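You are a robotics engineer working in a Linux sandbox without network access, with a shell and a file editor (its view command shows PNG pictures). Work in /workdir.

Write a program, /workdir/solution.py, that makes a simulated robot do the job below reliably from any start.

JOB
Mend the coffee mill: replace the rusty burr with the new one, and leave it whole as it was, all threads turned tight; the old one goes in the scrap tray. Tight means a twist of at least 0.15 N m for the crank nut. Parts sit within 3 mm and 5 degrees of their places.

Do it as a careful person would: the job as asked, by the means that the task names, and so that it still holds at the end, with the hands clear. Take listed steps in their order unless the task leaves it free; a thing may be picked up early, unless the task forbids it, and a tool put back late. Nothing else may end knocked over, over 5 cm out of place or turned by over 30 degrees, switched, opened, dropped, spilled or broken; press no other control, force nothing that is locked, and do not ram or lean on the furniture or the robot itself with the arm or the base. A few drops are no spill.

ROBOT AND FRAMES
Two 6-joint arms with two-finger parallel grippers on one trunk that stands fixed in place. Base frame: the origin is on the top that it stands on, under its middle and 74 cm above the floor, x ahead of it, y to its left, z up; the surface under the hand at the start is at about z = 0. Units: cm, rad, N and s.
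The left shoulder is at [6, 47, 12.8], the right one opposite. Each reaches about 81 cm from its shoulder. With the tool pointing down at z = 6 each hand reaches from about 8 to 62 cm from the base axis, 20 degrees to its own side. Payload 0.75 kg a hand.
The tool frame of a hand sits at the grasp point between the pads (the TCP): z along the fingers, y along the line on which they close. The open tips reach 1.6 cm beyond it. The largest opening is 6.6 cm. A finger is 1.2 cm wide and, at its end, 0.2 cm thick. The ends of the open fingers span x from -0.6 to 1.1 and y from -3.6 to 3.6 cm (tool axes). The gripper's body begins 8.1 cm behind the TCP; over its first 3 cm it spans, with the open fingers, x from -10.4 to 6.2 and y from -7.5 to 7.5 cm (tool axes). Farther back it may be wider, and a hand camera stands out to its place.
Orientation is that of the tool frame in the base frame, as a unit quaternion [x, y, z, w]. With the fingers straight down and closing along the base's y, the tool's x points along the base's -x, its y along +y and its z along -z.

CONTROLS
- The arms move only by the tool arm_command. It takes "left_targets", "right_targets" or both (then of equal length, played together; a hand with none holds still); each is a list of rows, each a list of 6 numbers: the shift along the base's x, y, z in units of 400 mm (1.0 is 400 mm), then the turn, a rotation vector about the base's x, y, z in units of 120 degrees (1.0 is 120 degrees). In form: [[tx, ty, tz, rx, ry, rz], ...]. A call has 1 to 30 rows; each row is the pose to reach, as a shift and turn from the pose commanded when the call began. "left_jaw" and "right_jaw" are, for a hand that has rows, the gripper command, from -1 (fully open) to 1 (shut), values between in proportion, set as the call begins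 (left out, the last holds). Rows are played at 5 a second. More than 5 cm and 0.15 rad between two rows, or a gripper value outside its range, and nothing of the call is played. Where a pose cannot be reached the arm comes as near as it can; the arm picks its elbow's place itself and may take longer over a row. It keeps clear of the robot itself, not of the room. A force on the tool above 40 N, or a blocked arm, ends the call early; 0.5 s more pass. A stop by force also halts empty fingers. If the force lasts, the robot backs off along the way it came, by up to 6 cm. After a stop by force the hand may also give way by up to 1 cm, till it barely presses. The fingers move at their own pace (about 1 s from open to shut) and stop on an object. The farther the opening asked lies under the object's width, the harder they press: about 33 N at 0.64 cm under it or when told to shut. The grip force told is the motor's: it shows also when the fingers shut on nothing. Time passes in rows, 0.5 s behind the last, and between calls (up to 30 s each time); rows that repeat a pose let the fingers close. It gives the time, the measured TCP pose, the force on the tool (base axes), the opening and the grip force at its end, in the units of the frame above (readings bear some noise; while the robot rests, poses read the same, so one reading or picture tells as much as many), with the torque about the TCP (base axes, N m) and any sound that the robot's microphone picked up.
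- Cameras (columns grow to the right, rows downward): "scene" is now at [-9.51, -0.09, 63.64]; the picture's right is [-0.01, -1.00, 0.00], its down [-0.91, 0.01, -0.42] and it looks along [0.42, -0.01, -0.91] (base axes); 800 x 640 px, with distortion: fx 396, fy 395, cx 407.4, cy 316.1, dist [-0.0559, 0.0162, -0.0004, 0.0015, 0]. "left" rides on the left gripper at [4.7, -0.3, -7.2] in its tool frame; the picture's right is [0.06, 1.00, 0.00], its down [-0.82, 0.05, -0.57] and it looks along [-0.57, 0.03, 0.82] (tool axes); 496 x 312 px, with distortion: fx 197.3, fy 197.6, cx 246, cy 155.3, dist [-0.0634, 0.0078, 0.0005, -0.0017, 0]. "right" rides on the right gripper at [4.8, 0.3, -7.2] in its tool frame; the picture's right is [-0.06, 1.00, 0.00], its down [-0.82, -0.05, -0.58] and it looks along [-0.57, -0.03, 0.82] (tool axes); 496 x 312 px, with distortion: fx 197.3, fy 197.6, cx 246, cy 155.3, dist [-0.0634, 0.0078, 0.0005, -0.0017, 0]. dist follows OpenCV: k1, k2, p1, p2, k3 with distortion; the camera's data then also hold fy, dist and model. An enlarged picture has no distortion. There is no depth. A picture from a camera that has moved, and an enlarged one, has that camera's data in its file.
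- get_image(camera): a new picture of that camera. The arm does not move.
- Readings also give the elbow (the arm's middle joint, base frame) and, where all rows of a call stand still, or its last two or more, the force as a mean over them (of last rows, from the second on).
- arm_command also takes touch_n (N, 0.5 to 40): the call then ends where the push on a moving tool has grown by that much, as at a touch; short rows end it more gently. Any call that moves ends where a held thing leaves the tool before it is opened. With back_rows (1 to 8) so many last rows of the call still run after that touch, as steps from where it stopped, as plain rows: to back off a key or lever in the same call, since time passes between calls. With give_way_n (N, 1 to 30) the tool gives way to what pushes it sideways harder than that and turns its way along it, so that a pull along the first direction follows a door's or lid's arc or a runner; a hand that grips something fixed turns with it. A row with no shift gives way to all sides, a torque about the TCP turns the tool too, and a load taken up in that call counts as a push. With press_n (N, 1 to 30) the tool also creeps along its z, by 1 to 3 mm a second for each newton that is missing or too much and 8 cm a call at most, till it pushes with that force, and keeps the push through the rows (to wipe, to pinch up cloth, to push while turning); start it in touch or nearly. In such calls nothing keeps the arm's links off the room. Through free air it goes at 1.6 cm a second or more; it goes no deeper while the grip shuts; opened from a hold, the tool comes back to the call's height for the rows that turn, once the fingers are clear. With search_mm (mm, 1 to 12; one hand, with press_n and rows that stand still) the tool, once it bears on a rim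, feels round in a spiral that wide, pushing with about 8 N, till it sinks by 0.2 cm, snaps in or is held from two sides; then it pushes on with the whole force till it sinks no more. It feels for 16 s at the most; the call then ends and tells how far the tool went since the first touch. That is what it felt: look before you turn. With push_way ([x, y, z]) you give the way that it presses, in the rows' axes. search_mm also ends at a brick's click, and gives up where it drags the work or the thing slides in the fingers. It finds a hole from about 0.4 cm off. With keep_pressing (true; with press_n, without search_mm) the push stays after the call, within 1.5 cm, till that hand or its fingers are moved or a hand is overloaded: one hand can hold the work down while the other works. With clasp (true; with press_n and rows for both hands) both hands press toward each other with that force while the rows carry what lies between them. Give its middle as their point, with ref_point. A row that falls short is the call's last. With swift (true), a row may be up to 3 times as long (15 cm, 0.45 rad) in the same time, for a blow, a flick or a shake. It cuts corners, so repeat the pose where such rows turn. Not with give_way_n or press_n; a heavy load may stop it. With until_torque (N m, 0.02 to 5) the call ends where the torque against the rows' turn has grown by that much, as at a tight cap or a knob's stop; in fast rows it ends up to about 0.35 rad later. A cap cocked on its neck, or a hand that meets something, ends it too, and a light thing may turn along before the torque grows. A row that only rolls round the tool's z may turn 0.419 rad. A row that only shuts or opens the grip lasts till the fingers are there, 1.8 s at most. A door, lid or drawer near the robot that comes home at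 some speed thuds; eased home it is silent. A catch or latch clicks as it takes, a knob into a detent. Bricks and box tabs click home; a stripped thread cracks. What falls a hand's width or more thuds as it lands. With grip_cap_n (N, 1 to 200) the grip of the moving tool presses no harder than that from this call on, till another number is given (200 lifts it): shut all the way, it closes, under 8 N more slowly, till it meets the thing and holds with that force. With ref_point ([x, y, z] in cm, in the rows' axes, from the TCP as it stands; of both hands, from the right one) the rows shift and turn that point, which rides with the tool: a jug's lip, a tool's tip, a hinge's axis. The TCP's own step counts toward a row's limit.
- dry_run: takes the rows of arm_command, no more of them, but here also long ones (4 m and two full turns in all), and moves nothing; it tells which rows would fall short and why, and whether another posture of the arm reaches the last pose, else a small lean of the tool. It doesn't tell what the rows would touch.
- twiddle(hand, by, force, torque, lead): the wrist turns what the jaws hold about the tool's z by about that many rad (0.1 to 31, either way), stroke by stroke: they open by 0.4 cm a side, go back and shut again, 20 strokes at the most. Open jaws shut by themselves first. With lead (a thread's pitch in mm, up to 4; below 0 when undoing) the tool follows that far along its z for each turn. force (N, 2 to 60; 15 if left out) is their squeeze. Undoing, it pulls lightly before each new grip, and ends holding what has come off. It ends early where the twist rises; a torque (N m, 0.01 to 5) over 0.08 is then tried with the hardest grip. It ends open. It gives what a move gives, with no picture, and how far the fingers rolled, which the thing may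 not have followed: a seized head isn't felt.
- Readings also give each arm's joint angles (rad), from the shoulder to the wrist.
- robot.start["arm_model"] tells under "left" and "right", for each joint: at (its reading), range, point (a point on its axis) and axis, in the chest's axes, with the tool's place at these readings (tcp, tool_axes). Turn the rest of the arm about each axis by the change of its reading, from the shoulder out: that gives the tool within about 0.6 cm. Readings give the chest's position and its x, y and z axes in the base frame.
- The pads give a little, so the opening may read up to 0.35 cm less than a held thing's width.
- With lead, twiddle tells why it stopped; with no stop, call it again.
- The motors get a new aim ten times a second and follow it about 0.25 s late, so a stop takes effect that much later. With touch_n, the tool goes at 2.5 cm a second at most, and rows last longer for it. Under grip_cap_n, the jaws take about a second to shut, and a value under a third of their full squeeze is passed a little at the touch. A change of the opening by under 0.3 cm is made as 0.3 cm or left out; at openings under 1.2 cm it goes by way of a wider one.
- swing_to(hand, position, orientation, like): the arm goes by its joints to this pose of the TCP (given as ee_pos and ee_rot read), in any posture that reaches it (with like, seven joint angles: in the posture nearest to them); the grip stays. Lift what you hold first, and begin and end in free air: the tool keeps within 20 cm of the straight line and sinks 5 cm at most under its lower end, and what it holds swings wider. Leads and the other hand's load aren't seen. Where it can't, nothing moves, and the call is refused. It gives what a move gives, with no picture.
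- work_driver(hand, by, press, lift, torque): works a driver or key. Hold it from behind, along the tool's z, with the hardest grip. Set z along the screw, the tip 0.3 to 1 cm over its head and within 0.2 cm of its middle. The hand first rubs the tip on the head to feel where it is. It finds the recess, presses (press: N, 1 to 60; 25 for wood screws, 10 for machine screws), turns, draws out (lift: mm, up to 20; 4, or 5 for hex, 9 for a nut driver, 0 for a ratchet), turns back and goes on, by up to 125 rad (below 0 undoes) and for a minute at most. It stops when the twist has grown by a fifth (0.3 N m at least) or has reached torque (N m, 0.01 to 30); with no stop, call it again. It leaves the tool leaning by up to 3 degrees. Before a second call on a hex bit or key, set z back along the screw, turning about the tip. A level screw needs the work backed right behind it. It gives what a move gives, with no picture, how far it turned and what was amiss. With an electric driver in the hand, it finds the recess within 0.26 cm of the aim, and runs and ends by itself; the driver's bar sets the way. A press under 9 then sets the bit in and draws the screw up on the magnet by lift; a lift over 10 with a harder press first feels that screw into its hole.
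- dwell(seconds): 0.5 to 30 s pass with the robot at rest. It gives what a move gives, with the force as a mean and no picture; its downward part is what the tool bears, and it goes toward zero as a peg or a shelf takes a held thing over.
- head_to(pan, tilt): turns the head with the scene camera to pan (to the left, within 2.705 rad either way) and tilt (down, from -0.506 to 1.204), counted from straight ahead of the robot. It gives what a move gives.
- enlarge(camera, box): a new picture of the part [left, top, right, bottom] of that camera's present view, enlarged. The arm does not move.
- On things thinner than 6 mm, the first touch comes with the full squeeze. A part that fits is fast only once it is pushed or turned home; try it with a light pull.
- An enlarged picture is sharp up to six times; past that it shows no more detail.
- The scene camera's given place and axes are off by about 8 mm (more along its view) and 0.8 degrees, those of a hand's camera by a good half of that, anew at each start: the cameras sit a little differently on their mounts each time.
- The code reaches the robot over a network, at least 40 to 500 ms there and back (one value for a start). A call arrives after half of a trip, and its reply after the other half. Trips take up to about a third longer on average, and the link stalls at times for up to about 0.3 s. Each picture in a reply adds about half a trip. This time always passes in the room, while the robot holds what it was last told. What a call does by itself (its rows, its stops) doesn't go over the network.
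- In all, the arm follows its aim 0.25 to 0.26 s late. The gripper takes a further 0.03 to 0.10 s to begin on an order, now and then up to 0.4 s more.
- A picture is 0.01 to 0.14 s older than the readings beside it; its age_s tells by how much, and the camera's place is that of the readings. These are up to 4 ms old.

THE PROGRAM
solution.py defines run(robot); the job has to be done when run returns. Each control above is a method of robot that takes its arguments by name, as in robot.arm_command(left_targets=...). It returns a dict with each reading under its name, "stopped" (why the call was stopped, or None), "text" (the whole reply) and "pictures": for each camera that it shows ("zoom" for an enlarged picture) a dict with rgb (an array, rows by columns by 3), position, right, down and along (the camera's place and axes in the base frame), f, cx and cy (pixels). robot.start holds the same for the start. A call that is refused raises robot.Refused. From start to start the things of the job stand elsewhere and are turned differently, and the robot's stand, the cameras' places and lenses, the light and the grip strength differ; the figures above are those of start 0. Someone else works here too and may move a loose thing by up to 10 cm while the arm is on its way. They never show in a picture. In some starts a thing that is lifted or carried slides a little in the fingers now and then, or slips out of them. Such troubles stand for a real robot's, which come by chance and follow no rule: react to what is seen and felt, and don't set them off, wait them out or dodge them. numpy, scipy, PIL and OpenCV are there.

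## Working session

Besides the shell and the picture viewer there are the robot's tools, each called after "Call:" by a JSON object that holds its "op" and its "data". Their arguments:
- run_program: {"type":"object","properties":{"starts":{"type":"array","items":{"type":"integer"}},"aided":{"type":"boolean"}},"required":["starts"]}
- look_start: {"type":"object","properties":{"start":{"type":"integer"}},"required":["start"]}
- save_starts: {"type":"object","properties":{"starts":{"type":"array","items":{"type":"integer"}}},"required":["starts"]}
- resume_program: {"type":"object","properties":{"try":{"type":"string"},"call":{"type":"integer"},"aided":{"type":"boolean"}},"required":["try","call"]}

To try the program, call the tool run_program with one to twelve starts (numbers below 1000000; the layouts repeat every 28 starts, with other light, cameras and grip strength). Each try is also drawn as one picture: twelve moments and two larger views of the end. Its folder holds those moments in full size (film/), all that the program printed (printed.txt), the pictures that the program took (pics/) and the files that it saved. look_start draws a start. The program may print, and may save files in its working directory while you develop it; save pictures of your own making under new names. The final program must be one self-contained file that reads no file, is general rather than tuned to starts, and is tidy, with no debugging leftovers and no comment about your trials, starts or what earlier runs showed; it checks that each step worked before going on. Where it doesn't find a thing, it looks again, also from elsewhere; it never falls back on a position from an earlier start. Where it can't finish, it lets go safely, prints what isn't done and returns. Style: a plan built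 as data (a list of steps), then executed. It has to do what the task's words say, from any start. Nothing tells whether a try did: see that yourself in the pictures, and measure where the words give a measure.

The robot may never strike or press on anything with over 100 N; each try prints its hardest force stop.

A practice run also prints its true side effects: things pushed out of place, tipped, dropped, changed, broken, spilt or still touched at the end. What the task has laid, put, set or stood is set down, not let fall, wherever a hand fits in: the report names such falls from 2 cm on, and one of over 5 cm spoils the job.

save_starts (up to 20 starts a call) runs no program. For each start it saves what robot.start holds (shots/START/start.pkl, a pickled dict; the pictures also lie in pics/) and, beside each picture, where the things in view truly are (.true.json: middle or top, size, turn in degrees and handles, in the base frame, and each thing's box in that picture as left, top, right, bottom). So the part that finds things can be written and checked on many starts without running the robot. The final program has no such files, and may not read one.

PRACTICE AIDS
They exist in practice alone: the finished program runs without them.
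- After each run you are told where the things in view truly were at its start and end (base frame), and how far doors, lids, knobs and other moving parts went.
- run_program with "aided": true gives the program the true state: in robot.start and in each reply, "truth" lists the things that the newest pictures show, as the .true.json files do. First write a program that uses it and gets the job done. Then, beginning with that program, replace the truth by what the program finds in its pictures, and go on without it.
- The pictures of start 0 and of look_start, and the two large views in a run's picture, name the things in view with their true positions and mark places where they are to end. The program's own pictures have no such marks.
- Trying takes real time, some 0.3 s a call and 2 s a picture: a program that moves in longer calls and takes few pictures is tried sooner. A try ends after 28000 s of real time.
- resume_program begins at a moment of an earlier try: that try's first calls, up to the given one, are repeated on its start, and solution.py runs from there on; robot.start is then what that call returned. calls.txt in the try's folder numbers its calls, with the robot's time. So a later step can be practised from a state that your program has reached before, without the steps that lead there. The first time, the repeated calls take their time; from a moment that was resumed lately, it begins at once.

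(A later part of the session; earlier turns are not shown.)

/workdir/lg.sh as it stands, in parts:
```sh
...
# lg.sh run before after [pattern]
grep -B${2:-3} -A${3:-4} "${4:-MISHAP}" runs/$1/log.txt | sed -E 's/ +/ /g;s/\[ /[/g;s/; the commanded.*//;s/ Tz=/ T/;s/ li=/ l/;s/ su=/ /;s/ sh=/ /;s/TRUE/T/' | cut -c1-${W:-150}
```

```bash
cd /workdir && sed -n 360,490p runs/031_start42/log.txt | sed -E 's/ +/ /g;s/\[ /[/g;s/; the commanded.*//;s/ Tz=/ T/;s/ li=/ l/;s/ su=/ /;s/ sh=/ /;s/TRUE/T/' | cut -c1-190
```

```text
 nut 0.57 0.58
 shut r c487 t=893 p=[14.48 0.4 18.19] yaw=-79 F=[2.4 14.4 7. ] T0.03 o=2.44 g=18.9 
 turned r c488 t=897 p=[14.65 0.21 18.35] yaw=160 F=[1.9 7. 2.6] T-0.04 o=2.34 g=19.2 
 p128 mill r 0.76 47 d=[0.02 0.02 0.01 -0.01 -0.02 -0.01] at=[14.53 0.35 0. ] -0.4 T [14.5, 0.0, 8.6] y90 t0 z0.0
 p128 see nut 0.83 74 [14.56 0.21 16.49] [0. 0.3 -0.4] T [14.5, 0.0, 17.4] y-131 t0 z16.6
 nut 0.62 0.65
 shut r c492 t=903 p=[14.47 0.48 18.34] yaw=-80 F=[2.1 17.5 8.5] T0.01 o=2.45 g=17.1 
 turned r c493 t=907 p=[14.72 0.24 18.68] yaw=160 F=[2.1 7.2 4.9] T-0.04 o=2.34 g=18.9 
 p129 mill r 0.74 47 d=[-0.03 -0. 0.01 -0.03 0.01 0.02] at=[14.51 0.35 0.01] -0.3 T [14.5, 0.0, 8.6] y90 t0 z0.0
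 p129 see nut 0.79 71 [14.54 0.27 16.57] [0.1 0.1 -0.3] T [14.5, 0.0, 17.5] y96 t0 z16.6
 nut 0.69 0.72
 shut r c498 t=916 p=[14.51 0.37 18.28] yaw=-79 F=[0.7 4.8 -0.2] T0.0 o=2.51 g=18.3 
 turned r c499 t=919 p=[14.51 0.4 18.73] yaw=160 F=[1.6 8.2 3.2] T-0.04 o=2.51 g=18.2 
 TEXT 500 heard: thud
 TEXT 501 heard: thud, thud
 p130 mill r 0.84 52 d=[-0. -0.02 -0.03 -0.05 0.02 -0. ] at=[14.52 0.34 -0.01] -0.4 T [14.5, 0.0, 8.6] y90 t0 z0.0
 p130 see nut 0.30 27 [14.54 0.5 16.44] [-0. -0.1 -0.4] T [58.1, 16.1, -72.8] y-64 t90 z-74.5
 p131 mill r 0.80 50 d=[-0.03 -0.01 0.03 -0.04 0.04 0.08] at=[14.5 0.34 0.01] -0.3 T [14.5, 0.0, 8.6] y90 t0 z0.0
 p131 see nut 0.29 26 [14.3 0.17 16.95] [0. 0.1 -0.3] T [58.1, 16.1, -72.8] y-64 t90 z-74.5
 p132 mill r 0.70 44 d=[0. 0.02 -0.02 -0.01 -0.05 0.06] at=[14.5 0.36 -0.01] -0.3 T [14.5, 0.0, 8.6] y90 t0 z0.0
 p132 see nut 0.35 31 [14.28 0.52 16.78] [0. 0. -0.3] T [58.1, 16.1, -72.8] y-64 t90 z-74.5
 new []
 p134 s loose nut r15 0.42 sc=0.57 next=0.44 (90, 0) [44.2 -49.75 1.28] y-46 
 p135 s loose nut r15 0.31 sc=0.46 next=0.39 (90, 0) [20.29 -20.53 1.29] y-4 
 p136 s loose nut r15 0.32 sc=0.44 next=0.24 (90, 0) [42.34 9.76 1.24] y-1 
 p137 s loose nut r15 0.41 sc=0.50 next=0.41 (90, 0) [20.67 30.24 1.23] y107 
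 p138 s loose nut r15 0.36 sc=0.52 next=0.38 up [15.07 -34.92 0.01] y-0 
 p139 s loose nut r15 0.36 sc=0.52 next=0.46 (90, 0) [20.29 -20.53 1.29] y-2 
 p140 s loose nut r15 0.44 sc=0.46 next=0.36 (90, 0) [-0.83 5.5 1.24] y16 
 p141 s loose nut r15 0.47 sc=0.61 next=0.42 (90, 0) [20.6 30.79 1.28] y92 
 MISHAP the nut is not on the spindle
 scene mill [14.46 0.31 0. ] -0.65
 p143 mill r 0.79 119 d=[0.02 -0.05 -0.01 0.27 0.04 0.06] at=[14.52 0.26 -0.01] -0.2 T [14.5, 0.0, 8.6] y90 t0 z0.0
 p143 see crank 0.67 85 [14.54 0.21 14.56] [-1. -0.1 5.1] T [14.3, 2.3, 15.9] y95 t5 z14.1
 sits 0.1 3.59
 at r c525 t=979 p=[14.58 0.46 16.26] err=[0.02 0.05 -0.05 0.02 -0.07 -0.09] F=[0.8 9. 2.5] T0.0 o=4.01 g=0.0 
 shut r c526 t=981 p=[14.63 0.43 16.25] yaw=72 F=[1.6 9.6 2.9] T-0.02 o=2.17 g=33.3 
 p144 mill r 0.76 112 d=[0.03 -0.01 -0. 0.15 -0.03 -0.12] at=[14.53 0.25 -0.01] -0.3 T [14.5, 0.0, 8.6] y90 t0 z0.0
 p144 see crank 0.66 83 [14.5 0.18 14.65] [0.4 -0.2 1.9] T [14.4, 2.3, 15.9] y92 t5 z14.1
 sits 0.18 0.52
 TEXT 531 right hand would fall short: row 4, 5, 6, 7, 8, 9, 10, 11 (row 4: joint 2 at its end (1 is at the shoulder); short by 6.1 cm and 0.07 rad; no clear posture reaches the last pose fr
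 TEXT 532 right hand would fall short: row 4, 5, 6, 7, 8, 9, 10, 11 (row 4: joint 2 at its end (1 is at the shoulder); short by 6.2 cm and 0.122 rad; no clear posture reaches the last pose f
 TEXT 533 right hand would fall short: row 4, 5, 6, 7, 8, 9, 10, 11, 12 (row 4: joint 2 at its end (1 is at the shoulder); short by 3.8 cm and 0.052 rad; no clear posture reaches the last po
 TEXT 534 right hand would fall short: row 5, 6, 7, 8, 9, 10, 11, 12, 13, 14, 15 (row 5: joint 2 at its end (1 is at the shoulder); short by 1.3 cm and 0.017 rad; no clear posture reaches th
 TEXT 535 right hand would fall short: row 5, 6, 7, 8, 9, 10, 11, 12, 13 (row 5: joint 2 at its end (1 is at the shoulder); short by 3.8 cm and 0.227 rad; no clear posture reaches the last p
 TEXT 536 right hand would fall short: row 5, 6, 7, 8, 9, 10, 11 (row 5: joint 2 at its end (1 is at the shoulder); short by 5.3 cm and 0.244 rad; no clear posture reaches the last pose from
 TEXT 537 right hand would fall short: row 6, 7, 8, 9, 10, 11, 12, 13, 14, 15, 16, 17 (row 6: joint 2 at its end (1 is at the shoulder); short by 2.3 cm and 0.07 rad; no clear posture reache
 TEXT 538 right hand would fall short: row 4, 5, 6, 7, 8, 9, 10, 11 (row 4: joint 2 at its end (1 is at the shoulder); short by 6.1 cm and 0.157 rad; no clear posture reaches the last pose f
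 TEXT 539 right hand would fall short: row 4, 5, 6, 7, 8, 9, 10, 11 (row 4: joint 2 at its end (1 is at the shoulder); short by 1.3 cm and 0.017 rad; no clear posture reaches the last pose f
 TEXT 540 right hand would fall short: row 4, 5, 6, 7, 8, 9, 10 (row 4: joint 2 at its end (1 is at the shoulder); short by 3.7 cm and 0.087 rad; no clear posture reaches the last pose from 
 TEXT 541 right hand would fall short: row 4, 5, 6, 7, 8, 9, 10, 11 (row 4: joint 2 at its end (1 is at the shoulder); short by 6.1 cm and 0.017 rad; no clear posture reaches the last pose f
 TEXT 542 right hand would fall short: row 6, 7, 8, 9, 10, 11, 12, 13, 14, 15 (row 6: joint 2 at its end (1 is at the shoulder); short by 2.6 cm and 0.192 rad; no clear posture reaches the l
 TEXT 543 right hand would fall short: row 3, 4, 5, 6, 7, 8, 9, 10, 11 (row 3: joint 2 at its end (1 is at the shoulder); short by 2.5 cm and 0.035 rad; no clear posture reaches the last pos
 TEXT 544 right hand would fall short: row 5, 6, 7, 8, 9, 10, 11, 12, 13 (row 5: joint 2 at its end (1 is at the shoulder); short by 1.5 cm and 0.087 rad; no clear posture reaches the last p
 TEXT 545 right hand would fall short: row 5, 6, 7, 8, 9, 10, 11, 12 (row 5: joint 2 at its end (1 is at the shoulder); short by 4.6 cm and 0.244 rad; no clear posture reaches the last pose 
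 TEXT 546 right hand would fall short: row 3, 4, 5, 6, 7, 8, 9, 10, 11 (row 3: joint 2 at its end (1 is at the shoulder); short by 3.7 cm and 0.017 rad; no clear posture reaches the last pos
 TEXT 547 right hand would fall short: row 5, 6, 7, 8, 9, 10, 11, 12, 13, 14 (row 5: joint 2 at its end (1 is at the shoulder); short by 3.0 cm and 0.209 rad; no clear posture reaches the la
 TEXT 548 right hand would fall short: row 4, 5, 6, 7, 8, 9, 10, 11, 12 (row 4: the arm is stretched; short by 14.9 cm and 0.227 rad; no clear posture reaches the last pose from here)
 TEXT 549 right hand would fall short: row 5, 6, 7, 8, 9, 10, 11, 12, 13, 14, 15, 16 (row 5: joint 2 at its end (1 is at the shoulder); short by 0.8 cm and 0.017 rad; no clear posture reache
 TEXT 550 right hand would fall short: row 4, 5, 6, 7, 8, 9, 10, 11 (row 4: joint 2 at its end (1 is at the shoulder); short by 6.1 cm and 0.035 rad; no clear posture reaches the last pose f
 choose none right
 choose left [21.36 30.89 3.9 ] [30. 0.] 0.26 7.19 7.19
 p145 l loose nut r4 0.44 sc=0.58 next=0.38 (90, 0) [21.67 30.78 1.35] y90 
 choose left [23.45 30.79 1.89] [0.5 34.38] 0.0 16.82 16.82
 p146 l loose nut r2 0.36 sc=0.43 next=0.41 (90, 0) [23.08 33.55 1.25] y-73 
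 at l c563 t=1015 p=[23.56 30.8 1.91] err=[0.12 0.01 0.02 -0.06 -0.15 0.1 ] F=[-1.7 1.4 -0.3] T-0.02 o=4.1 g=0.1 
 shut l c564 t=1017 p=[23.43 30.78 2.01] yaw=1 F=[-1.7 0.4 2.8] T0.04 o=0.92 g=32.7 
 MISHAP the fingers missed the nut
 scene mill [14.45 0.29 0. ] -0.59
 p148 mill r 0.80 120 d=[-0. 0.01 0. 0.2 0.02 0.08] at=[14.52 0.23 -0.01] -0.2 T [14.5, 0.0, 8.6] y90 t0 z0.0
 p148 see crank 0.68 87 [14.6 0.26 14.38] [-2. -0.5 1.2] T [14.4, 2.3, 15.9] y92 t5 z14.1
 sits -0.09 -0.26
 TEXT 573 right hand would fall short: row 4, 5, 6, 7, 8, 9, 10, 11 (row 4: joint 2 at its end (1 is at the shoulder); short by 7.1 cm and 0.105 rad; no clear posture reaches the last pose f
 TEXT 574 right hand would fall short: row 5, 6, 7, 8, 9, 10, 11, 12, 13 (row 5: joint 2 at its end (1 is at the shoulder); short by 4.5 cm and 0.157 rad; no clear posture reaches the last p
 TEXT 575 right hand would fall short: row 4, 5, 6, 7, 8, 9, 10, 11 (row 4: joint 2 at its end (1 is at the shoulder); short by 7.3 cm and 0.052 rad; no clear posture reaches the last pose f
 TEXT 576 right hand would fall short: row 6, 7, 8, 9, 10, 11, 12, 13, 14, 15 (row 6: joint 2 at its end (1 is at the shoulder); short by 3.1 cm and 0.227 rad; no clear posture reaches the l
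 TEXT 577 right hand would fall short: row 3, 4, 5, 6, 7, 8, 9, 10, 11 (row 3: joint 2 at its end (1 is at the shoulder); short by 5.9 cm and 0.052 rad; no clear posture reaches the last pos
 TEXT 578 right hand would fall short: row 4, 5, 6, 7, 8, 9, 10, 11 (row 4: joint 2 at its end (1 is at the shoulder); short by 0.4 cm and 0.0 rad; no clear posture reaches the last pose fro
 TEXT 579 right hand would fall short: row 5, 6, 7, 8, 9, 10, 11, 12, 13 (row 5: joint 2 at its end (1 is at the shoulder); short by 0.8 cm and 0.035 rad; no clear posture reaches the last p
 TEXT 580 right hand would fall short: row 6, 7, 8, 9, 10, 11, 12, 13, 14, 15 (row 6: joint 2 at its end (1 is at the shoulder); short by 1.9 cm and 0.122 rad; no clear posture reaches the l
 TEXT 581 right hand would fall short: row 4, 5, 6, 7, 8, 9, 10, 11, 12 (row 4: joint 2 at its end (1 is at the shoulder); short by 1.3 cm and 0.017 rad; no clear posture reaches the last po
 TEXT 582 right hand would fall short: row 4, 5, 6, 7, 8, 9, 10, 11 (row 4: joint 2 at its end (1 is at the shoulder); short by 7.3 cm and 0.122 rad; no clear posture reaches the last pose f
 TEXT 583 right hand would fall short: row 5, 6, 7, 8, 9, 10, 11 (row 5: joint 2 at its end (1 is at the shoulder); short by 3.9 cm and 0.175 rad; no clear posture reaches the last pose from
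 TEXT 584 right hand would fall short: row 3, 4, 5, 6, 7, 8, 9, 10, 11, 12, 13 (row 3: the arm is stretched; short by 0.6 cm and 0.017 rad; no clear posture reaches the last pose from here)
 TEXT 585 right hand would fall short: row 5, 6, 7, 8, 9, 10, 11 (row 5: joint 2 at its end (1 is at the shoulder); short by 4.2 cm and 0.105 rad; no clear posture reaches the last pose from
 TEXT 586 right hand would fall short: row 6, 7, 8, 9, 10, 11, 12, 13, 14, 15, 16, 17 (row 6: joint 2 at its end (1 is at the shoulder); short by 2.5 cm and 0.052 rad; no clear posture reach
 TEXT 587 right hand would fall short: row 3, 4, 5, 6, 7, 8, 9, 10, 11 (row 3: joint 2 at its end (1 is at the shoulder); short by 9.7 cm and 0.052 rad; no clear posture reaches the last pos
 TEXT 588 right hand would fall short: row 4, 5, 6, 7, 8, 9, 10, 11 (row 4: joint 2 at its end (1 is at the shoulder); short by 7.4 cm and 0.0 rad; no clear posture reaches the last pose fro
 TEXT 589 right hand would fall short: row 5, 6, 7, 8, 9, 10, 11, 12, 13, 14 (row 5: joint 2 at its end (1 is at the shoulder); short by 3.0 cm and 0.052 rad; no clear posture reaches the la
 TEXT 590 right hand would fall short: row 4, 5, 6, 7, 8, 9, 10, 11 (row 4: joint 2 at its end (1 is at the shoulder); short by 7.4 cm and 0.035 rad; no clear posture reaches the last pose f
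 TEXT 591 right hand would fall short: row 6, 7, 8, 9, 10, 11, 12, 13, 14, 15, 16 (row 6: joint 2 at its end (1 is at the shoulder); short by 3.4 cm and 0.087 rad; no clear posture reaches t
 TEXT 592 right hand would fall short: row 4, 5, 6, 7, 8, 9, 10, 11 (row 4: joint 2 at its end (1 is at the shoulder); short by 7.2 cm and 0.07 rad; no clear posture reaches the last pose fr
 choose none right
 choose left [22.45 30.78 3.9 ] [0. 0.] 0.0 7.38 7.38
 p149 l loose nut r4 0.47 sc=0.43 next=0.38 (90, 0) [19.16 32.19 1.32] y85 
 p150 l loose nut r14 0.29 sc=0.33 next=0.29 (180, 0) [22.7 33.7 1.7] y-0 
 new []
 p152 s loose nut r15 0.46 sc=0.63 next=0.44 (90, 0) [45.04 -49.59 1.34] y-46 
 p153 s loose nut r15 0.29 sc=0.39 next=0.30 up [20.06 -21.5 0.02] y0 
 p154 s loose nut r15 0.32 sc=0.36 next=0.26 (90, 0) [45.67 9.61 1.27] y1 
 p155 s loose nut r15 0.32 sc=0.34 next=0.28 (90, 0) [20.95 38.54 1.31] y-6 
 p156 s loose nut r15 0.35 sc=0.52 next=0.44 up [15.08 -35.01 0.05] y0 
 p157 s loose nut r15 0.41 sc=0.56 next=0.46 (90, 0) [20.22 -20.54 1.25] y-9 
 p158 s loose nut r15 0.51 sc=0.55 next=0.38 (90, 0) [-2.06 4.62 1.29] y-12 
 p159 s loose nut r15 0.35 sc=0.36 next=0.27 (90, 0) [20.95 38.55 1.31] y-5 
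 TEXT 609 left hand would fall short: row 10, 11, 12, 13, 14, 15 (row 10: joint 2 at its end (1 is at the shoulder); short by 4.6 cm and 0.0 rad; no clear posture reaches the last pose from 
 TEXT 610 left hand would fall short: row 10, 11, 12, 13, 14, 15 (row 10: joint 2 at its end (1 is at the shoulder); short by 4.6 cm and 0.052 rad; no clear posture reaches the last pose fro
 TEXT 611 left hand would fall short: row 10, 11, 12, 13, 14, 15 (row 10: joint 2 at its end (1 is at the shoulder); short by 4.5 cm and 0.052 rad; no clear posture reaches the last pose fro
 TEXT 612 left hand would fall short: row 10, 11, 12, 13, 14, 15 (row 10: joint 2 at its end (1 is at the shoulder); short by 4.4 cm and 0.087 rad; no clear posture reaches the last pose fro
 TEXT 613 left hand would fall short: row 10, 11, 12, 13, 14, 15 (row 10: joint 2 at its end (1 is at the shoulder); short by 4.7 cm and 0.087 rad; no clear posture reaches the last pose fro
 TEXT 614 left hand would fall short: row 10, 11, 12, 13, 14, 15 (row 10: joint 2 at its end (1 is at the shoulder); short by 4.7 cm and 0.14 rad; no clear posture reaches the last pose from
 TEXT 615 left hand would fall short: row 10, 11, 12, 13, 14, 15 (row 10: joint 2 at its end (1 is at the shoulder); short by 4.3 cm and 0.14 rad; no clear posture reaches the last pose from
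 TEXT 616 left hand would fall short: row 10, 11, 12, 13, 14, 15 (row 10: joint 6 at its end (1 is at the shoulder); short by 3.6 cm and 1.134 rad; no clear posture reaches the last pose fro
 TEXT 617 left hand would fall short: row 10, 11, 12, 13, 14, 15 (row 10: joint 2 at its end (1 is at the shoulder); short by 4.7 cm and 0.175 rad; no clear posture reaches the last pose fro
 TEXT 618 left hand would fall short: row 14, 15, 16, 17, 18, 19, 20 (row 14: joint 2 at its end (1 is at the shoulder); short by 2.9 cm and 4.084 rad; no clear posture reaches the last pose
 TEXT 619 left hand would fall short: row 10, 11, 12, 13, 14, 15 (row 10: joint 2 at its end (1 is at the shoulder); short by 5.1 cm and 0.227 rad; no clear posture reaches the last pose fro
 TEXT 620 left hand would fall short: row 12, 13, 14, 15, 16, 17, 18 (row 12: joint 2 at its end (1 is at the shoulder); short by 4.3 cm and 0.07 rad; no clear posture reaches the last pose 
 TEXT 621 left hand would fall short: row 9, 10, 11, 12, 13, 14, 15 (row 9: joint 2 at its end (1 is at the shoulder); short by 6.9 cm and 0.017 rad; no clear posture reaches the last pose f
 TEXT 622 left hand would fall short: row 10, 11, 12, 13, 14, 15 (row 10: joint 2 at its end (1 is at the shoulder); short by 4.4 cm and 0.017 rad; no clear posture reaches the last pose fro
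 TEXT 623 left hand would fall short: row 8, 9, 10, 11, 12, 13, 14, 15 (row 8: joint 5 at its end (1 is at the shoulder); short by 4.8 cm and 0.035 rad; no clear posture reaches the last pos
 TEXT 624 left hand would fall short: row 10, 11, 12, 13, 14 (row 10: joint 2 at its end (1 is at the shoulder); short by 3.5 cm and 0.052 rad; no clear posture reaches the last pose from he
 TEXT 625 left hand would fall short: row 9, 10, 11, 12, 13, 14, 15 (row 9: joint 2 at its end (1 is at the shoulder); short by 3.6 cm and 0.017 rad; no clear posture reaches the last pose f
 TEXT 626 left hand would fall short: row 9, 10, 11, 12, 13, 14 (row 9: joint 2 at its end (1 is at the shoulder); short by 5.4 cm and 0.052 rad; no clear posture reaches the last pose from 
 TEXT 627 left hand would fall short: row 8, 9, 10, 11, 12, 13, 14, 15 (row 8: the arm is stretched; short by 1.5 cm and 0.017 rad; no clear posture reaches the last pose from here)
 TEXT 628 left hand would fall short: row 7, 8, 9, 10, 11, 12, 13, 14, 15 (row 7: joint 5 at its end (1 is at the shoulder); short by 0.5 cm and 0.0 rad; no clear posture reaches the last po
 choose none left
 MISHAP the nut is out of reach
 scene mill [14.46 0.3 0. ] -0.61
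 p161 mill r 0.70 79 d=[0. -0.02 -0. 0.05 0.02 -0.05] at=[14.52 0.21 -0. ] -0.3 T [14.5, 0.0, 8.6] y90 t0 z0.0
 p161 see crank 0.69 87 [14.6 0.25 14.34] [-1.8 -0.2 1.2] T [14.4, 2.3, 15.9] y92 t5 z14.1
 sits -0.12 -0.28
```

```bash
cd /workdir && cat models.py
```

```text
# ---------------------------------------------------------------- shapes (cm)

PLATE_Z = 7.27
TIP_Z = 17.14
KNOB_REACH = 4.6
MILL_BOX = [(x, y, z) for x in (-6.7, 6.7) for y in (-6.7, 6.7) for z in (0, PLATE_Z)]
SPINDLE = [(x, y, z) for x in (-1, 1) for y in (-1, 1) for z in (PLATE_Z, 18)]
KNOB = [(1.08, 0.7), (1.49, 1.1), (2.7, 1.1), (3.11, 0.69)]
CRANK_ARM = [(x, z) for x in (-0.62, 0.62) for z in (0.2, 0.66)]
CRANK_LEAN = rigid((0, 0, 0.056), (-0.047, 0, 0))
DOWN = rigid(turn=(0, np.pi, 0))


def solid(y, corners, count=16):
    """Points on circles (z, radius) about an upright axis at this y."""
    angles = np.arange(count) * 2 * np.pi / count
    return np.array([(r * np.cos(a), y + r * np.sin(a), z) for z, r in corners for a in angles])


def finger_outline(tool, opening):
    edges = (((0.918, 0.272, 1.367), (1.4, 1.281, -1.0), 25),
             ((-1.736, 0.452, -3.0), (-0.093, -0.003, 1.533), 30),
             ((0.053, -0.002, 1.535), (0.736, 0.005, 1.543), 8))
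    curves = []
    for a, b, count in edges:
        a, b = np.add(a, (0, opening / 2, 0)), np.add(b, (0, opening / 2, 0))
        curves += [line("dark", tool, a, b, count), line("dark", tool, b * (1, -1, 1), a * (1, -1, 1), count)]
    return curves


def cover_fingers(shot, tool, opening):
    finger = np.array([(0.88, 0, 1.55), (0.92, 0.27, 1.37), (1.8, 2.2, -3),
                       (-0.09, 0, 1.53), (-1.74, 0.45, -3), (-1.74, 2.5, -3)])
    for side in (1, -1):
        shot.cover(carry(tool, (finger + (0, opening / 2, 0)) * (1, side, 1)))


def hand_points(opening):
    """Points on the fingers and on the underside of the gripper's body, in the tool frame."""
    levels = ((1.6, 0.6, 0.2), (0, 1.0, 0.9), (-1.5, 1.4, 1.6), (-3, 1.8, 2.5), (-5.5, 2.0, 3.5))
    fingers = [(x * wide, side * (opening / 2 + y * thick), z)
               for z, wide, thick in levels for x in (-1, 0, 1) for y in (0, 1) for side in (-1, 1)]
    return np.vstack([fingers, grid((8.3, 2.075), (7.5, 1.875), (0, 1)) + (-2.1, 0, -8.1)])


def body_outline(mill, hopper):
    """The mill's two plates against the work top."""
    eye, bevel, curves = inv(mill)[:3, 3], 0.25, []
    for half, low, high, other_z, other_half in ((5.99, 6.43, PLATE_Z, 0.3, 6.75), (6.61, 0, 1.0, 7.0, 6.15)):
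        for quarter in range(4):
            side = mill @ placed((0, 0, 0), quarter * np.pi / 2)
            z = low + bevel if inv(side)[0, 3] > half else high - bevel
            edge = line("teal", side, (half - bevel, half - 0.3, z), (half - bevel, 0.3 - half, z), 40, swell=bevel)
            sight = carry(inv(mill), edge.points) - eye
            sight = sight[:, :2] / sight[:, 2:]
            edge.seen = np.abs(eye[:2] + sight * (other_z - eye[2])).max(axis=1) > other_half
            if hopper:
                edge.seen &= np.linalg.norm(eye[:2] + sight * (12.6 - eye[2]), axis=1) > 4.55
            curves.append(edge)
    return curves


def tip_outline(mill):
    """The threaded end of the spindle."""
    return [circle("any", mill, 0.298, TIP_Z, 24), circle("any", mill, 0.395, 16.98, 24, -1),
            *flanks("any", mill, (15.9, 0.395), (16.98, 0.395), 8)]


def teeth(kind, pose, inner, outer, z, near=False):
    """An edge of a disc with twelve pointed teeth; near keeps the flanks that face the camera."""
    a = np.arange(1, 26) * np.pi / 12
    corners = np.column_stack([np.cos(a), np.sin(a)]) * np.where(np.arange(25) % 2, inner, outer)[:, None]
    runs = np.repeat(corners[:-1] - corners[1:], 2, axis=0)
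    points = np.repeat(corners[1:], 2, axis=0) + runs * np.tile([0.3, 0.7], 24)[:, None]
    seen = np.sum((inv(pose)[:2, 3] - points) * runs[:, ::-1] * (-1, 1), axis=1) > 0 if near else True
    return Curve(kind, carry(pose, np.insert(points, 2, z, axis=1)), unit(runs) @ pose[:3, :2].T, seen)


def flutes(pose, radius, depth, z, twist):
    """The near side of an edge with twelve rounded teeth."""
    def at(a):
        return np.column_stack([np.cos(a + twist), np.sin(a + twist)]) * (radius - depth * np.cos(12 * a))[:, None]

    a = (np.arange(72) + 0.5) * np.pi / 36
    seen = unit(at(a)) @ unit(inv(pose)[:2, 3]) > 0.2
    runs = unit(at(a - 0.01) - at(a + 0.01)) @ pose[:3, :2].T
    return Curve("any", carry(pose, np.insert(at(a), 2, z, axis=1)), runs, seen, 1.5)


def bore(pose, z):
    return [circle("any", pose, 0.572, z, 32), circle("any", pose, 0.452, z - 0.12, 24, weight=0.5)]


def rim(pose):
    return [circle("brass", pose, 4.295, 5.52, 80, -1, swell=0.08), circle("any", pose, 4.295, 4.6, 80, 1, swell=0.08)]


def nut_outline(pose):
    return [circle("any", pose, 1.204, 1.7, 48, 1), circle("any", pose, 1.246, 1.68, 48, -1),
            circle("any", pose, 0.444, 1.7, 32), circle("any", pose, 1.26, 0.42, 48, 1, weight=0.5)]


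def crank_outline(pose):
    """The crank, leaning towards its knob as it does when it rests."""
    pose = pose @ CRANK_LEAN
    knob = pose @ rigid((0, KNOB_REACH, 0))
    return [circle("any", pose, 1.178, 1.39, 48), circle("any", pose, 1.19, 0.0, 48, 1, weight=0.5), *bore(pose, 1.4),
            line("any", pose, (0.63, 3.4, 0.6), (0.63, 1.4, 0.6), 12),
            line("any", pose, (-0.63, 1.4, 0.6), (-0.63, 3.4, 0.6), 12),
            circle("warm", knob, 1.1, 2.32, 32, -1, False), circle("any", knob, 0.7, 3.06, 24, 0, False, weight=0.5)]


def clamped_crank_outline(pose):
    """What shows of the crank under the tight nut."""
    return [line("any", pose, (0.638, 3.4, 0.766), (0.638, 1.5, 0.766), 16),
            line("any", pose, (-0.638, 1.5, 0.766), (-0.638, 3.4, 0.766), 16),
            circle("warm", pose @ rigid((0, KNOB_REACH, 0)), 0.84, 2.513, 32, -1, False, swell=0.3)]


def ring_outline(pose):
    return [teeth("any", pose, 1.642, 1.904, 0.98), teeth("dark", pose, 1.642, 1.904, 0.015, near=True), *bore(pose, 1.0)]


def sleeve_outline(pose):
    return [circle("any", pose, 0.9, 1.78, 48), circle("any", pose, 0.89, 0.0, 48, 1), *bore(pose, 1.8),
            *flanks("any", pose, (0.1, 0.9), (1.7, 0.9), 6)]


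def hopper_outline(pose):
    curves = [circle("any", pose, 0.867, 4.39, 32), circle("any", pose, 2.04, 2.54, 48), *bore(pose, 4.4), *rim(pose)]
    for third in (1, 3, 5):
        spoke = pose @ placed((0, 0, 3.77), third * np.pi / 3)
        curves += [line("any", spoke, (1.1, 0.18, 0), (2.8, 0.18, 0), 10), line("any", spoke, (2.8, -0.18, 0), (1.1, -0.18, 0), 10)]
    return curves


def worn_burr_outline(pose):
    return [circle("any", pose, 0.886, 2.97, 48), circle("warm", pose, 1.855, 0.0, 64, 1), *bore(pose, 3.0)]


def sharp_burr_outline(pose):
    return [circle("any", pose, 0.886, 2.97, 48), *bore(pose, 3.0),
            flutes(pose, 1.796, 0.141, 0.02, 0), flutes(pose, 1.027, 0.085, 1.66, 0.313)]


class Part:
    """A piece of the mill, with its frame at the foot of its bore.

    outline, colour: how it looks when it stands. seat: the height of its foot on the mill.
    height, width: of its hub. grip: the TCP's height over its foot in a grip.
    period: the turn after which it looks the same, if it is not round. profile: its (z, radius) corners.
    falls: the other ways it can lie, each with its turns about x and y in degrees, and the point
    (y, z) and the width at which it is then gripped.
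    """

    def __init__(self, name, outline, colour, seat, height, width, grip, period, profile, falls):
        self.name, self.outline, self.colour, self.period, self.falls = name, outline, colour, period, falls
        self.seat, self.height, self.width, self.grip = seat, height, width, grip
        self.crank = name == "crank"
        self.bodies = [(0, profile)] + [(KNOB_REACH, KNOB)] * self.crank
        self.hull = np.vstack([solid(y, corners) for y, corners in self.bodies])
        self.place = self.fall = self.home_yaw = None
        self.tumbled, self.decoys = False, []

    def middle(self):
        """The point of the work top under its middle."""
        return carry(self.place, self.hull.mean(axis=0)) * (1, 1, 0)

    def pieces(self):
        """The convex pieces of its shape."""
        pieces = [solid(y, pair) for y, corners in self.bodies for pair in zip(corners, corners[1:])]
        return pieces + [[(x, y, z) for x, z in CRANK_ARM for y in (0, 5)]] * self.crank

    def shape_outline(self, pose):
        """The edges of its shape that the camera sees, however it lies."""
        curves = [circle("any", pose, 0.5, z, 14) for z in (0, self.bodies[0][1][-1][0]) if z <= self.height]
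        curves += [line("any", pose, (x, 1.2, z), (x, 5, z), 10) for x, z in CRANK_ARM if self.crank]
        for y, corners in self.bodies:
            body = pose @ rigid((0, y, 0))
            curves += [circle("any", body, r, z, 24 if r < 2 else 48) for z, r in corners]
            for low, high in zip(corners, corners[1:]):
                if high[0] > low[0]:
                    curves += flanks("any", body, low, high, 3 if high[0] < low[0] + 0.75 else 8)
        points = carry(inv(pose), np.concatenate([c.points for c in curves]))
        rays = points[:, None] + unit(inv(pose)[:3, 3] - points)[:, None] * np.geomspace(0.15, 7, 14)[:, None]
        clear = np.ones(len(points), bool)
        for y, corners in self.bodies:
            radius = np.interp(rays[..., 2], *np.transpose(corners), 0, 0)
            clear &= np.all(np.hypot(rays[..., 0], rays[..., 1] - y) > radius - 0.03, axis=1)
        for curve, seen in zip(curves, np.split(clear, np.cumsum([len(c.points) for c in curves]))):
            curve.seen = curve.seen & seen
        return curves


def make_parts():
    hub, falls = [(1.66, 1.08), (1.66, 0.9), (3.0, 0.9)], [(112, 0, 0, 2.5, 1.9), (180, 0, 0, 0.3, 3.7)]
    return {row[0]: Part(*row) for row in (
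        ("nut", nut_outline, is_brass, 15.87, 1.7, 2.5, 1.9, None,
         [(0, 0.78), (0.41, 0.78), (0.41, 1.27), (1.7, 1.27)], [(90, 0, 0, 1.05, 2.5), (180, 0, 0, 1.0, 2.5)]),
        ("crank", crank_outline, is_steel, 14.47, 1.4, 2.4, 1.85, 2 * np.pi,
         [(0, 1.19), (1.4, 1.19)], [(0, 90, 4.6, 2.1, 2.2), (0, -90, 4.6, 2.1, 2.2), (20, 180, 0, 0.6, 2.4)]),
        ("ring", ring_outline, is_iron, 13.47, 1.0, 3.8, 1.72, np.pi / 6,
         [(0, 1.8), (1.0, 1.8)], []),
        ("sleeve", sleeve_outline, is_steel, 11.67, 1.8, 1.8, 2.05, None,
         [(0, 0.9), (1.8, 0.9)], [(90, 0, 0, 0.9, 1.8)]),
        ("hopper", hopper_outline, is_brass, PLATE_Z, 4.4, 1.8, 5.2, 2 * np.pi / 3,
         [(0, 2.22), (2.7, 2.22), (4.67, 4.37), (5.6, 4.37)], [(68, 0, 0, 4.1, 1.8), (180, 0, 0, 1.0, 4.4)]),
        ("rusty burr", worn_burr_outline, is_rust, PLATE_Z, 3.0, 1.8, 3.75, None, [(0, 1.87), *hub], falls),
        ("new burr", sharp_burr_outline, is_steel, PLATE_Z, 3.0, 1.8, 3.75, np.pi / 6, [(0, 1.58), (0, 1.87), *hub], falls))}


# ---------------------------------------------------------------- finding things

CELL = 0.4
MAP = np.stack(np.meshgrid(np.arange(-6, 50, CELL), np.arange(-56, 56, CELL), indexing="ij"), axis=-1)


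def refine(shot, outline, guess, pivot, doubt, start=None, reaches=(5, 3, 2, 2)):
    """Fits a pose in the camera's frame. doubt is the covariance of the guess's nudge."""
    root = np.linalg.cholesky(doubt)
    start = None if start is None else np.linalg.solve(root, start)
    fit = Fit(lambda u: [(shot, c) for c in outline(nudged(guess, root @ u, pivot))], np.ones(6), start, reaches)
    fit.nudge, fit.doubt = root @ fit.x, root @ np.linalg.inv(fit.info) @ root.T
    fit.pose = nudged(guess, fit.nudge, pivot)
    return fit


def peaks(points, scores, apart, count):
    """The indices of the best points that lie apart from each other."""
    scores, found = scores.copy(), []
    while len(found) < count and scores.max() > 0:
        found.append(int(np.argmax(scores)))
        scores[np.linalg.norm(points - points[found[-1]], axis=1) < apart] = 0
    return found


def likeness(shot, colour, points, shifts):
    """For each shift, the share of the points that it lays on this colour, and how much the light varies there."""
    shares, changes = [], []
    for some in np.array_split(shifts, len(shifts) // 20000 + 1):
        uv = shot.project(points[:, None] + some)
        seen, colours = shot.within(uv), shot.colours(uv)
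        shares.append(np.sum(colour(colours) * seen, axis=0) / np.maximum(seen.sum(axis=0), len(points) / 2))
        changes.append(ramp(light(colours).std(axis=0), 0.02, 0.08) * seen.mean(axis=0))
    return np.concatenate(shares), np.concatenate(changes)


def standing_fits(shot, part, guess, reach, spread, turn):
    """Fits of the part within reach (x, y, z) and turn of a guess in the camera's frame."""
    pixel, axes, wide = np.linalg.norm(carry(guess, (0, 0, part.height))) / shot.f, guess[:3, :3], max(reach) > 1
    shifts = grid((reach[0], 1.5 * pixel), (reach[1], 1.5 * pixel), (reach[2], 0.12))
    face = carry(guess, solid(0, [(part.height, 0.285 + 0.23 * part.width)], 10))
    scores = 0.05 * likeness(shot, part.colour, face, shifts @ axes.T)[0]
    if wide:
        hole = carry(guess, solid(0, [(part.height, 0.1), (part.height, 0.75)], 5))
        busy = likeness(shot, part.colour, hole, shifts @ axes.T)[1]
        shifts, scores, busy = (each[(scores > 0.015) | (busy > 0.7)] for each in (shifts, scores, busy))
        ground = carry(guess, solid(0, [(part.height / 2, part.hull[:, 0].max() + 1.2)], 10))
        scores = 4 * scores - 0.2 * likeness(shot, part.colour, ground, shifts @ axes.T)[0] + 0.2 * busy
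        best = np.argsort(-scores)[:30000]
        shifts, scores = shifts[best], scores[best]
    if not len(shifts):
        return []
    scores += shift_scores(shot, [c for c in part.outline(guess) if not part.period or c.round], shifts @ axes.T)
    yaws = grid((min(turn, part.period / 2), 0.05))[:, 0] if part.period else [0.0]
    near, fits = grid((2 * pixel, pixel), (2 * pixel, pixel), (0, 1)) @ axes.T, []
    for index in peaks(shifts, scores, 0.3, 6 if wide else 3):
        tries = []
        for yaw in yaws:
            pose = guess @ placed(shifts[index], yaw)
            score = shift_scores(shot, part.outline(pose), near)
            tries.append((score.max(), rigid(near[np.argmax(score)]) @ pose))
        pose = max(tries, key=lambda t: t[0])[1]
        start = np.r_[0, 0, shifts[index, 2], 0, 0, 0]
        fit = refine(shot, part.outline, pose @ rigid(-start[:3]), part.height, np.diag(np.square(spread)), start, (3, 2, 2))
        fit.fall = None
        fits.append(fit)
    return fits


def find_part(shot, part, guess, reach, spread, turn):
    return max(standing_fits(shot, part, guess, reach, spread, turn), key=lambda fit: fit.support, default=None)


def find_clamped_crank(shot, seat):
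    """Fits the crank's turn about its seat, which is given in the camera's frame."""
    near = grid((0.06, 0.06), (0.06, 0.06), (0, 1)) @ seat[:3, :3].T
    guess = max((seat @ placed((0, 0, 0), yaw) for yaw in np.arange(-np.pi, np.pi, 0.03)),
                key=lambda pose: shift_scores(shot, clamped_crank_outline(pose), near).max())
    return refine(shot, clamped_crank_outline, guess, 0, np.diag(np.square([0.03, 0.03, 0.05, 0.005, 0.005, 0.1])))


def filling(shot, part, pose):
    """How much more the picture differs from its ground just inside the part's shape than just outside."""
    mask = np.zeros(shot.clear.shape, np.uint8)
    for piece in part.pieces():
        cv2.fillConvexPoly(mask, cv2.convexHull(np.int32(np.round(shot.project(carry(pose, piece))))), 1)
    depth = cv2.distanceTransform(mask, cv2.DIST_L2, 3) - cv2.distanceTransform(1 - mask, cv2.DIST_L2, 3)
    inner, outer, ground = (np.log(shot.rgb[(np.abs(depth - at) < width) & (shot.clear > 0)] + 0.04)
                            for at, width in ((3.5, 2.5), (-3.5, 2.5), (-12, 8)))
    if min(len(inner), len(outer), len(ground)) < 20:
        return 0.0

    def strange(colours):
        change = colours - np.median(ground, axis=0)
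        return np.mean(np.maximum(ramp(change.std(axis=1), 0.015, 0.04), ramp(np.abs(change.mean(axis=1) + 0.2), 0.55, 0.8)))

    return strange(inner) - strange(outer)


def fallen_fits(shot, part, point, reach, fall):
    """Fits of the part, fallen that way within reach of a point of the work top."""
    view = inv(shot.pose)
    pixel = np.linalg.norm(carry(view, point)) / shot.f
    cells = grid((reach, 2.5 * pixel), (reach, 2.5 * pixel), (0, 1))
    y, corners = part.bodies[-1]
    core = np.array([0, y, np.average([z for z, _ in corners], weights=[r ** 2 for _, r in corners])])
    rest = rigid(turn=(np.radians(fall[0]), 0, 0)) @ rigid(turn=(0, np.radians(fall[1]), 0)) @ rigid(-core)
    rest = raised(rest, -carry(rest, part.hull)[:, 2].min())
    patch = unit(grid((1, 1), (1, 1), (0, 1))) * 0.6 * max(r for _, r in corners)
    shares, changes = likeness(shot, is_brass if part.crank else part.colour, carry(view, point + carry(rest, core) + patch), cells @ view[:3, :3].T)
    scores = shares + 0.5 * changes
    best = np.argsort(-scores)[:6000]
    shifts, fits = cells[best[scores[best] > 0.3]], []
    if not len(shifts):
        return fits
    yaws = np.linspace(0, 2 * np.pi, 48 if part.crank else 1 if fall[0] == 180 else 24, endpoint=False)
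    outlines = [[curve.thinned(2) for curve in part.shape_outline(view @ placed(point, yaw) @ rest)] for yaw in yaws]
    scores = np.concatenate([shift_scores(shot, curves, shifts @ view[:3, :3].T, 2) for curves in outlines])
    tries = np.array([(*shift[:2], np.cos(yaw), np.sin(yaw)) for yaw in yaws for shift in shifts])
    for x, y, cos, sin in tries[peaks(tries, scores, 0.8, 5)]:
        fit = refine(shot, lambda pose: part.shape_outline(pose @ rest), view @ placed(point + (x, y, 0), np.arctan2(sin, cos)),
                     0, np.diag(np.square([0.3, 0.3, 0.2, 0.015, 0.015, 0.12])), None, (4, 3, 3, 2))
        fit.pose, fit.fall = fit.pose @ rest, fall
        fits.append(fit)
    return fits


def find_loose(shot, part, point, reach):
    """Fits of a loose part within reach of a point of the work top, the best first."""
    view = inv(shot.pose)
    coarse = shot.coarser(np.linalg.norm(carry(view, point)) / 0.06)
    fits = standing_fits(shot, part, view @ placed(point), (reach, reach, 0), [0.3, 0.3, 0.25, 0.01, 0.01, 0.1], np.pi)
    for fall in part.falls * part.tumbled:
        fits += fallen_fits(coarse, part, np.asarray(point, float), reach, fall)
    fits = [fit for fit in fits if fit.support > 15]
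    for fit in fits:
        fit.score = fit.share + 0.5 * filling(coarse, part, fit.pose)
    return sorted(fits, key=lambda fit: -fit.score)


def fit_mount(shot, opening, given):
    """The true pose of a hand's camera in its tool frame, from the outline of the fingers."""
    def mount(x):
        return rigid(x[:3]) @ given @ rigid(turn=x[3:])

    shifts = grid((1.2, 0.06), (1.2, 0.06), (0, 1))
    shift = shifts[np.argmax(shift_scores(shot, finger_outline(inv(given), opening), shifts, 3))]
    fit = Fit(lambda x: [(shot, c) for c in finger_outline(inv(mount(x)), opening)],
              [0.4] * 3 + [0.006] * 3, np.r_[-given[:3, :3] @ shift, 0, 0, 0], (14, 10, 8, 5, 3, 2, 2))
    return mount(fit.x), fit


def find_mill(shot, outline, guess, doubt):
    """Fits the mill, searching as far round the guess as its doubt asks: first its plates, then its lean."""
    def best(starts, reaches):
        fits = [refine(shot, outline, guess, 12, doubt, start, reaches) for start in starts]
        return max(fits, key=lambda fit: fit.support * fit.share)

    plates = np.array([[1, 0, 0, 0, -7, 0], [0, 1, 0, 7, 0, 0], [0, 0, 0, 0, 0, 1]])
    spread = plates @ doubt @ plates.T
    sigma = np.sqrt(np.diag(spread))
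    if sigma[:2].max() < 0.25:
        return best([None], (6, 4, 3, 2, 2))
    step = 4 * np.linalg.norm(carry(guess, (0, 0, PLATE_Z))) / shot.f
    shifts = grid((min(3.5 * sigma[0], 12), step), (min(3.5 * sigma[1], 12), step), (0, 1))
    tries, scores = [], []
    for yaw in grid((min(3 * sigma[2], 0.75), 0.06))[:, 0]:
        curves = [c.thinned(4) for c in outline(guess @ placed((0, 0, 0), yaw)) if len(c.points) >= 40]
        scores.append(shift_scores(shot, curves, shifts @ guess[:3, :3].T, 5) + 1e-6)
        tries.append(shifts + (0, 0, yaw))
    tries = np.concatenate(tries)
    fit = best(tries[peaks(tries * (1, 1, 6), np.concatenate(scores), 0.7, 5)] @ inv(spread) @ plates @ doubt,
               (14, 10, 8, 6, 4, 3, 2, 2))
    if fit.share > 0.8 or doubt[3, 3] < 0.01 ** 2:
        return fit
    return best([fit.nudge + (7 * b, -7 * a, 0, a, b, 0) for a, b in grid((0.08, 0.04), (0.08, 0.04))], (10, 8, 6, 4, 3, 2, 2))


def top_view(shot, z, image=None):
    """The picture, or an image made from it, on the cells of the map, taken to lie at height z."""
    uv = shot.project(carry(inv(shot.pose), np.dstack([MAP, np.full(MAP.shape[:2], z)])))
    return cv2.remap(shot.rgb if image is None else image, np.float32(uv), None, cv2.INTER_LINEAR)


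def cells_of(points):
    """The row and the column of the map under each point."""
    cells = np.int32(np.round((points[..., :2] - MAP[0, 0]) / CELL))
    return np.clip(cells[..., 0], 0, MAP.shape[0] - 1), np.clip(cells[..., 1], 0, MAP.shape[1] - 1)


def overlap(heights, points):
    """How deep the points reach into what stands on the map."""
    heights = heights[cells_of(points)]
    return np.sqrt(np.sum(np.clip(heights - points[..., 2], 0, 1) * (heights > 0), axis=-1))


def mill_in_scene(shot, hopper):
    """The mill's place from its teal plate and, if that is on it, its brass hopper; or None."""
    def outline(mill):
        return body_outline(mill, hopper) + rim(mill @ rigid((0, 0, PLATE_Z))) * hopper

    likeness = cv2.GaussianBlur(is_teal(top_view(shot, PLATE_Z)), (0, 0), 4 / CELL)
    if hopper:
        likeness *= cv2.GaussianBlur(is_brass(top_view(shot, 12.9)), (0, 0), 3 / CELL)
    guess = inv(shot.pose) @ rigid((*MAP.reshape(-1, 2)[np.argmax(likeness)], 0))
    fit = find_mill(shot, outline, guess, np.diag(np.square([2, 2, 0.5, 0.015, 0.015, 0.25])))
    mill = shot.pose @ fit.pose
    return placed(carry(mill, (0, 0, 8)) * (1, 1, 0), yaw_of(mill)) if fit.share > 0.4 else None


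def largest_patch(mask):
    """The convex hull of the mask's largest patch."""
    labels, hull = cv2.connectedComponents(np.uint8(mask))[1], np.zeros(mask.shape, np.uint8)
    if labels.any():
        cells = np.argwhere(labels == np.argmax(np.bincount(labels.ravel())[1:]) + 1)
        cv2.fillConvexPoly(hull, cv2.convexHull(np.int32(cells[:, ::-1])), 1)
    return hull > 0


def tray_in_scene(shot):
    """The middle of the red scrap tray's floor and whether a thing lies in it; or None."""
    colours = top_view(shot, 2.0)
    tray = largest_patch(cv2.morphologyEx(np.uint8(is_red(colours) > 0.5), cv2.MORPH_CLOSE, np.ones((5, 5))))
    if tray.sum() * CELL ** 2 < 120:
        return None
    thing = (distance_transform_edt(tray) * CELL > 1.3) & (redness(colours) < 0.75) & (light(colours) < 0.58)
    thing = cv2.morphologyEx(np.uint8(thing), cv2.MORPH_OPEN, np.ones((2, 2)))
    return np.r_[cv2.minAreaRect(np.float32(MAP[tray]))[0], 0.4], thing.sum() * CELL ** 2 > 4.5


def bare_cells(shot, covered, dark):
    """Where the picture shows bare work top; the answers for covered and for dark cells are given."""
    colours = cv2.blur(top_view(shot, 0), (2, 2))
    bare = (np.abs(warmth(colours)) < 0.22) & (greenness(colours) > -0.11)
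    bare = np.where(top_view(shot, 0, shot.clear) == 0, covered, np.where(light(colours) < 0.4, dark, bare))
    return cv2.medianBlur(np.uint8(bare), 3) > 0


def widened(image, radius):
    size = 2 * round(radius / CELL) + 1
    return cv2.dilate(np.float32(image), cv2.getStructuringElement(cv2.MORPH_ELLIPSE, (size, size)))


def detail(shot):
    """How much fine detail the picture shows round each cell of the map."""
    fine = light(np.abs(cv2.GaussianBlur(shot.rgb, (0, 0), 1) - cv2.GaussianBlur(shot.rgb, (0, 0), 2.5)))
    return top_view(shot, 1, cv2.GaussianBlur(fine * shot.clear, (0, 0), 4))
```

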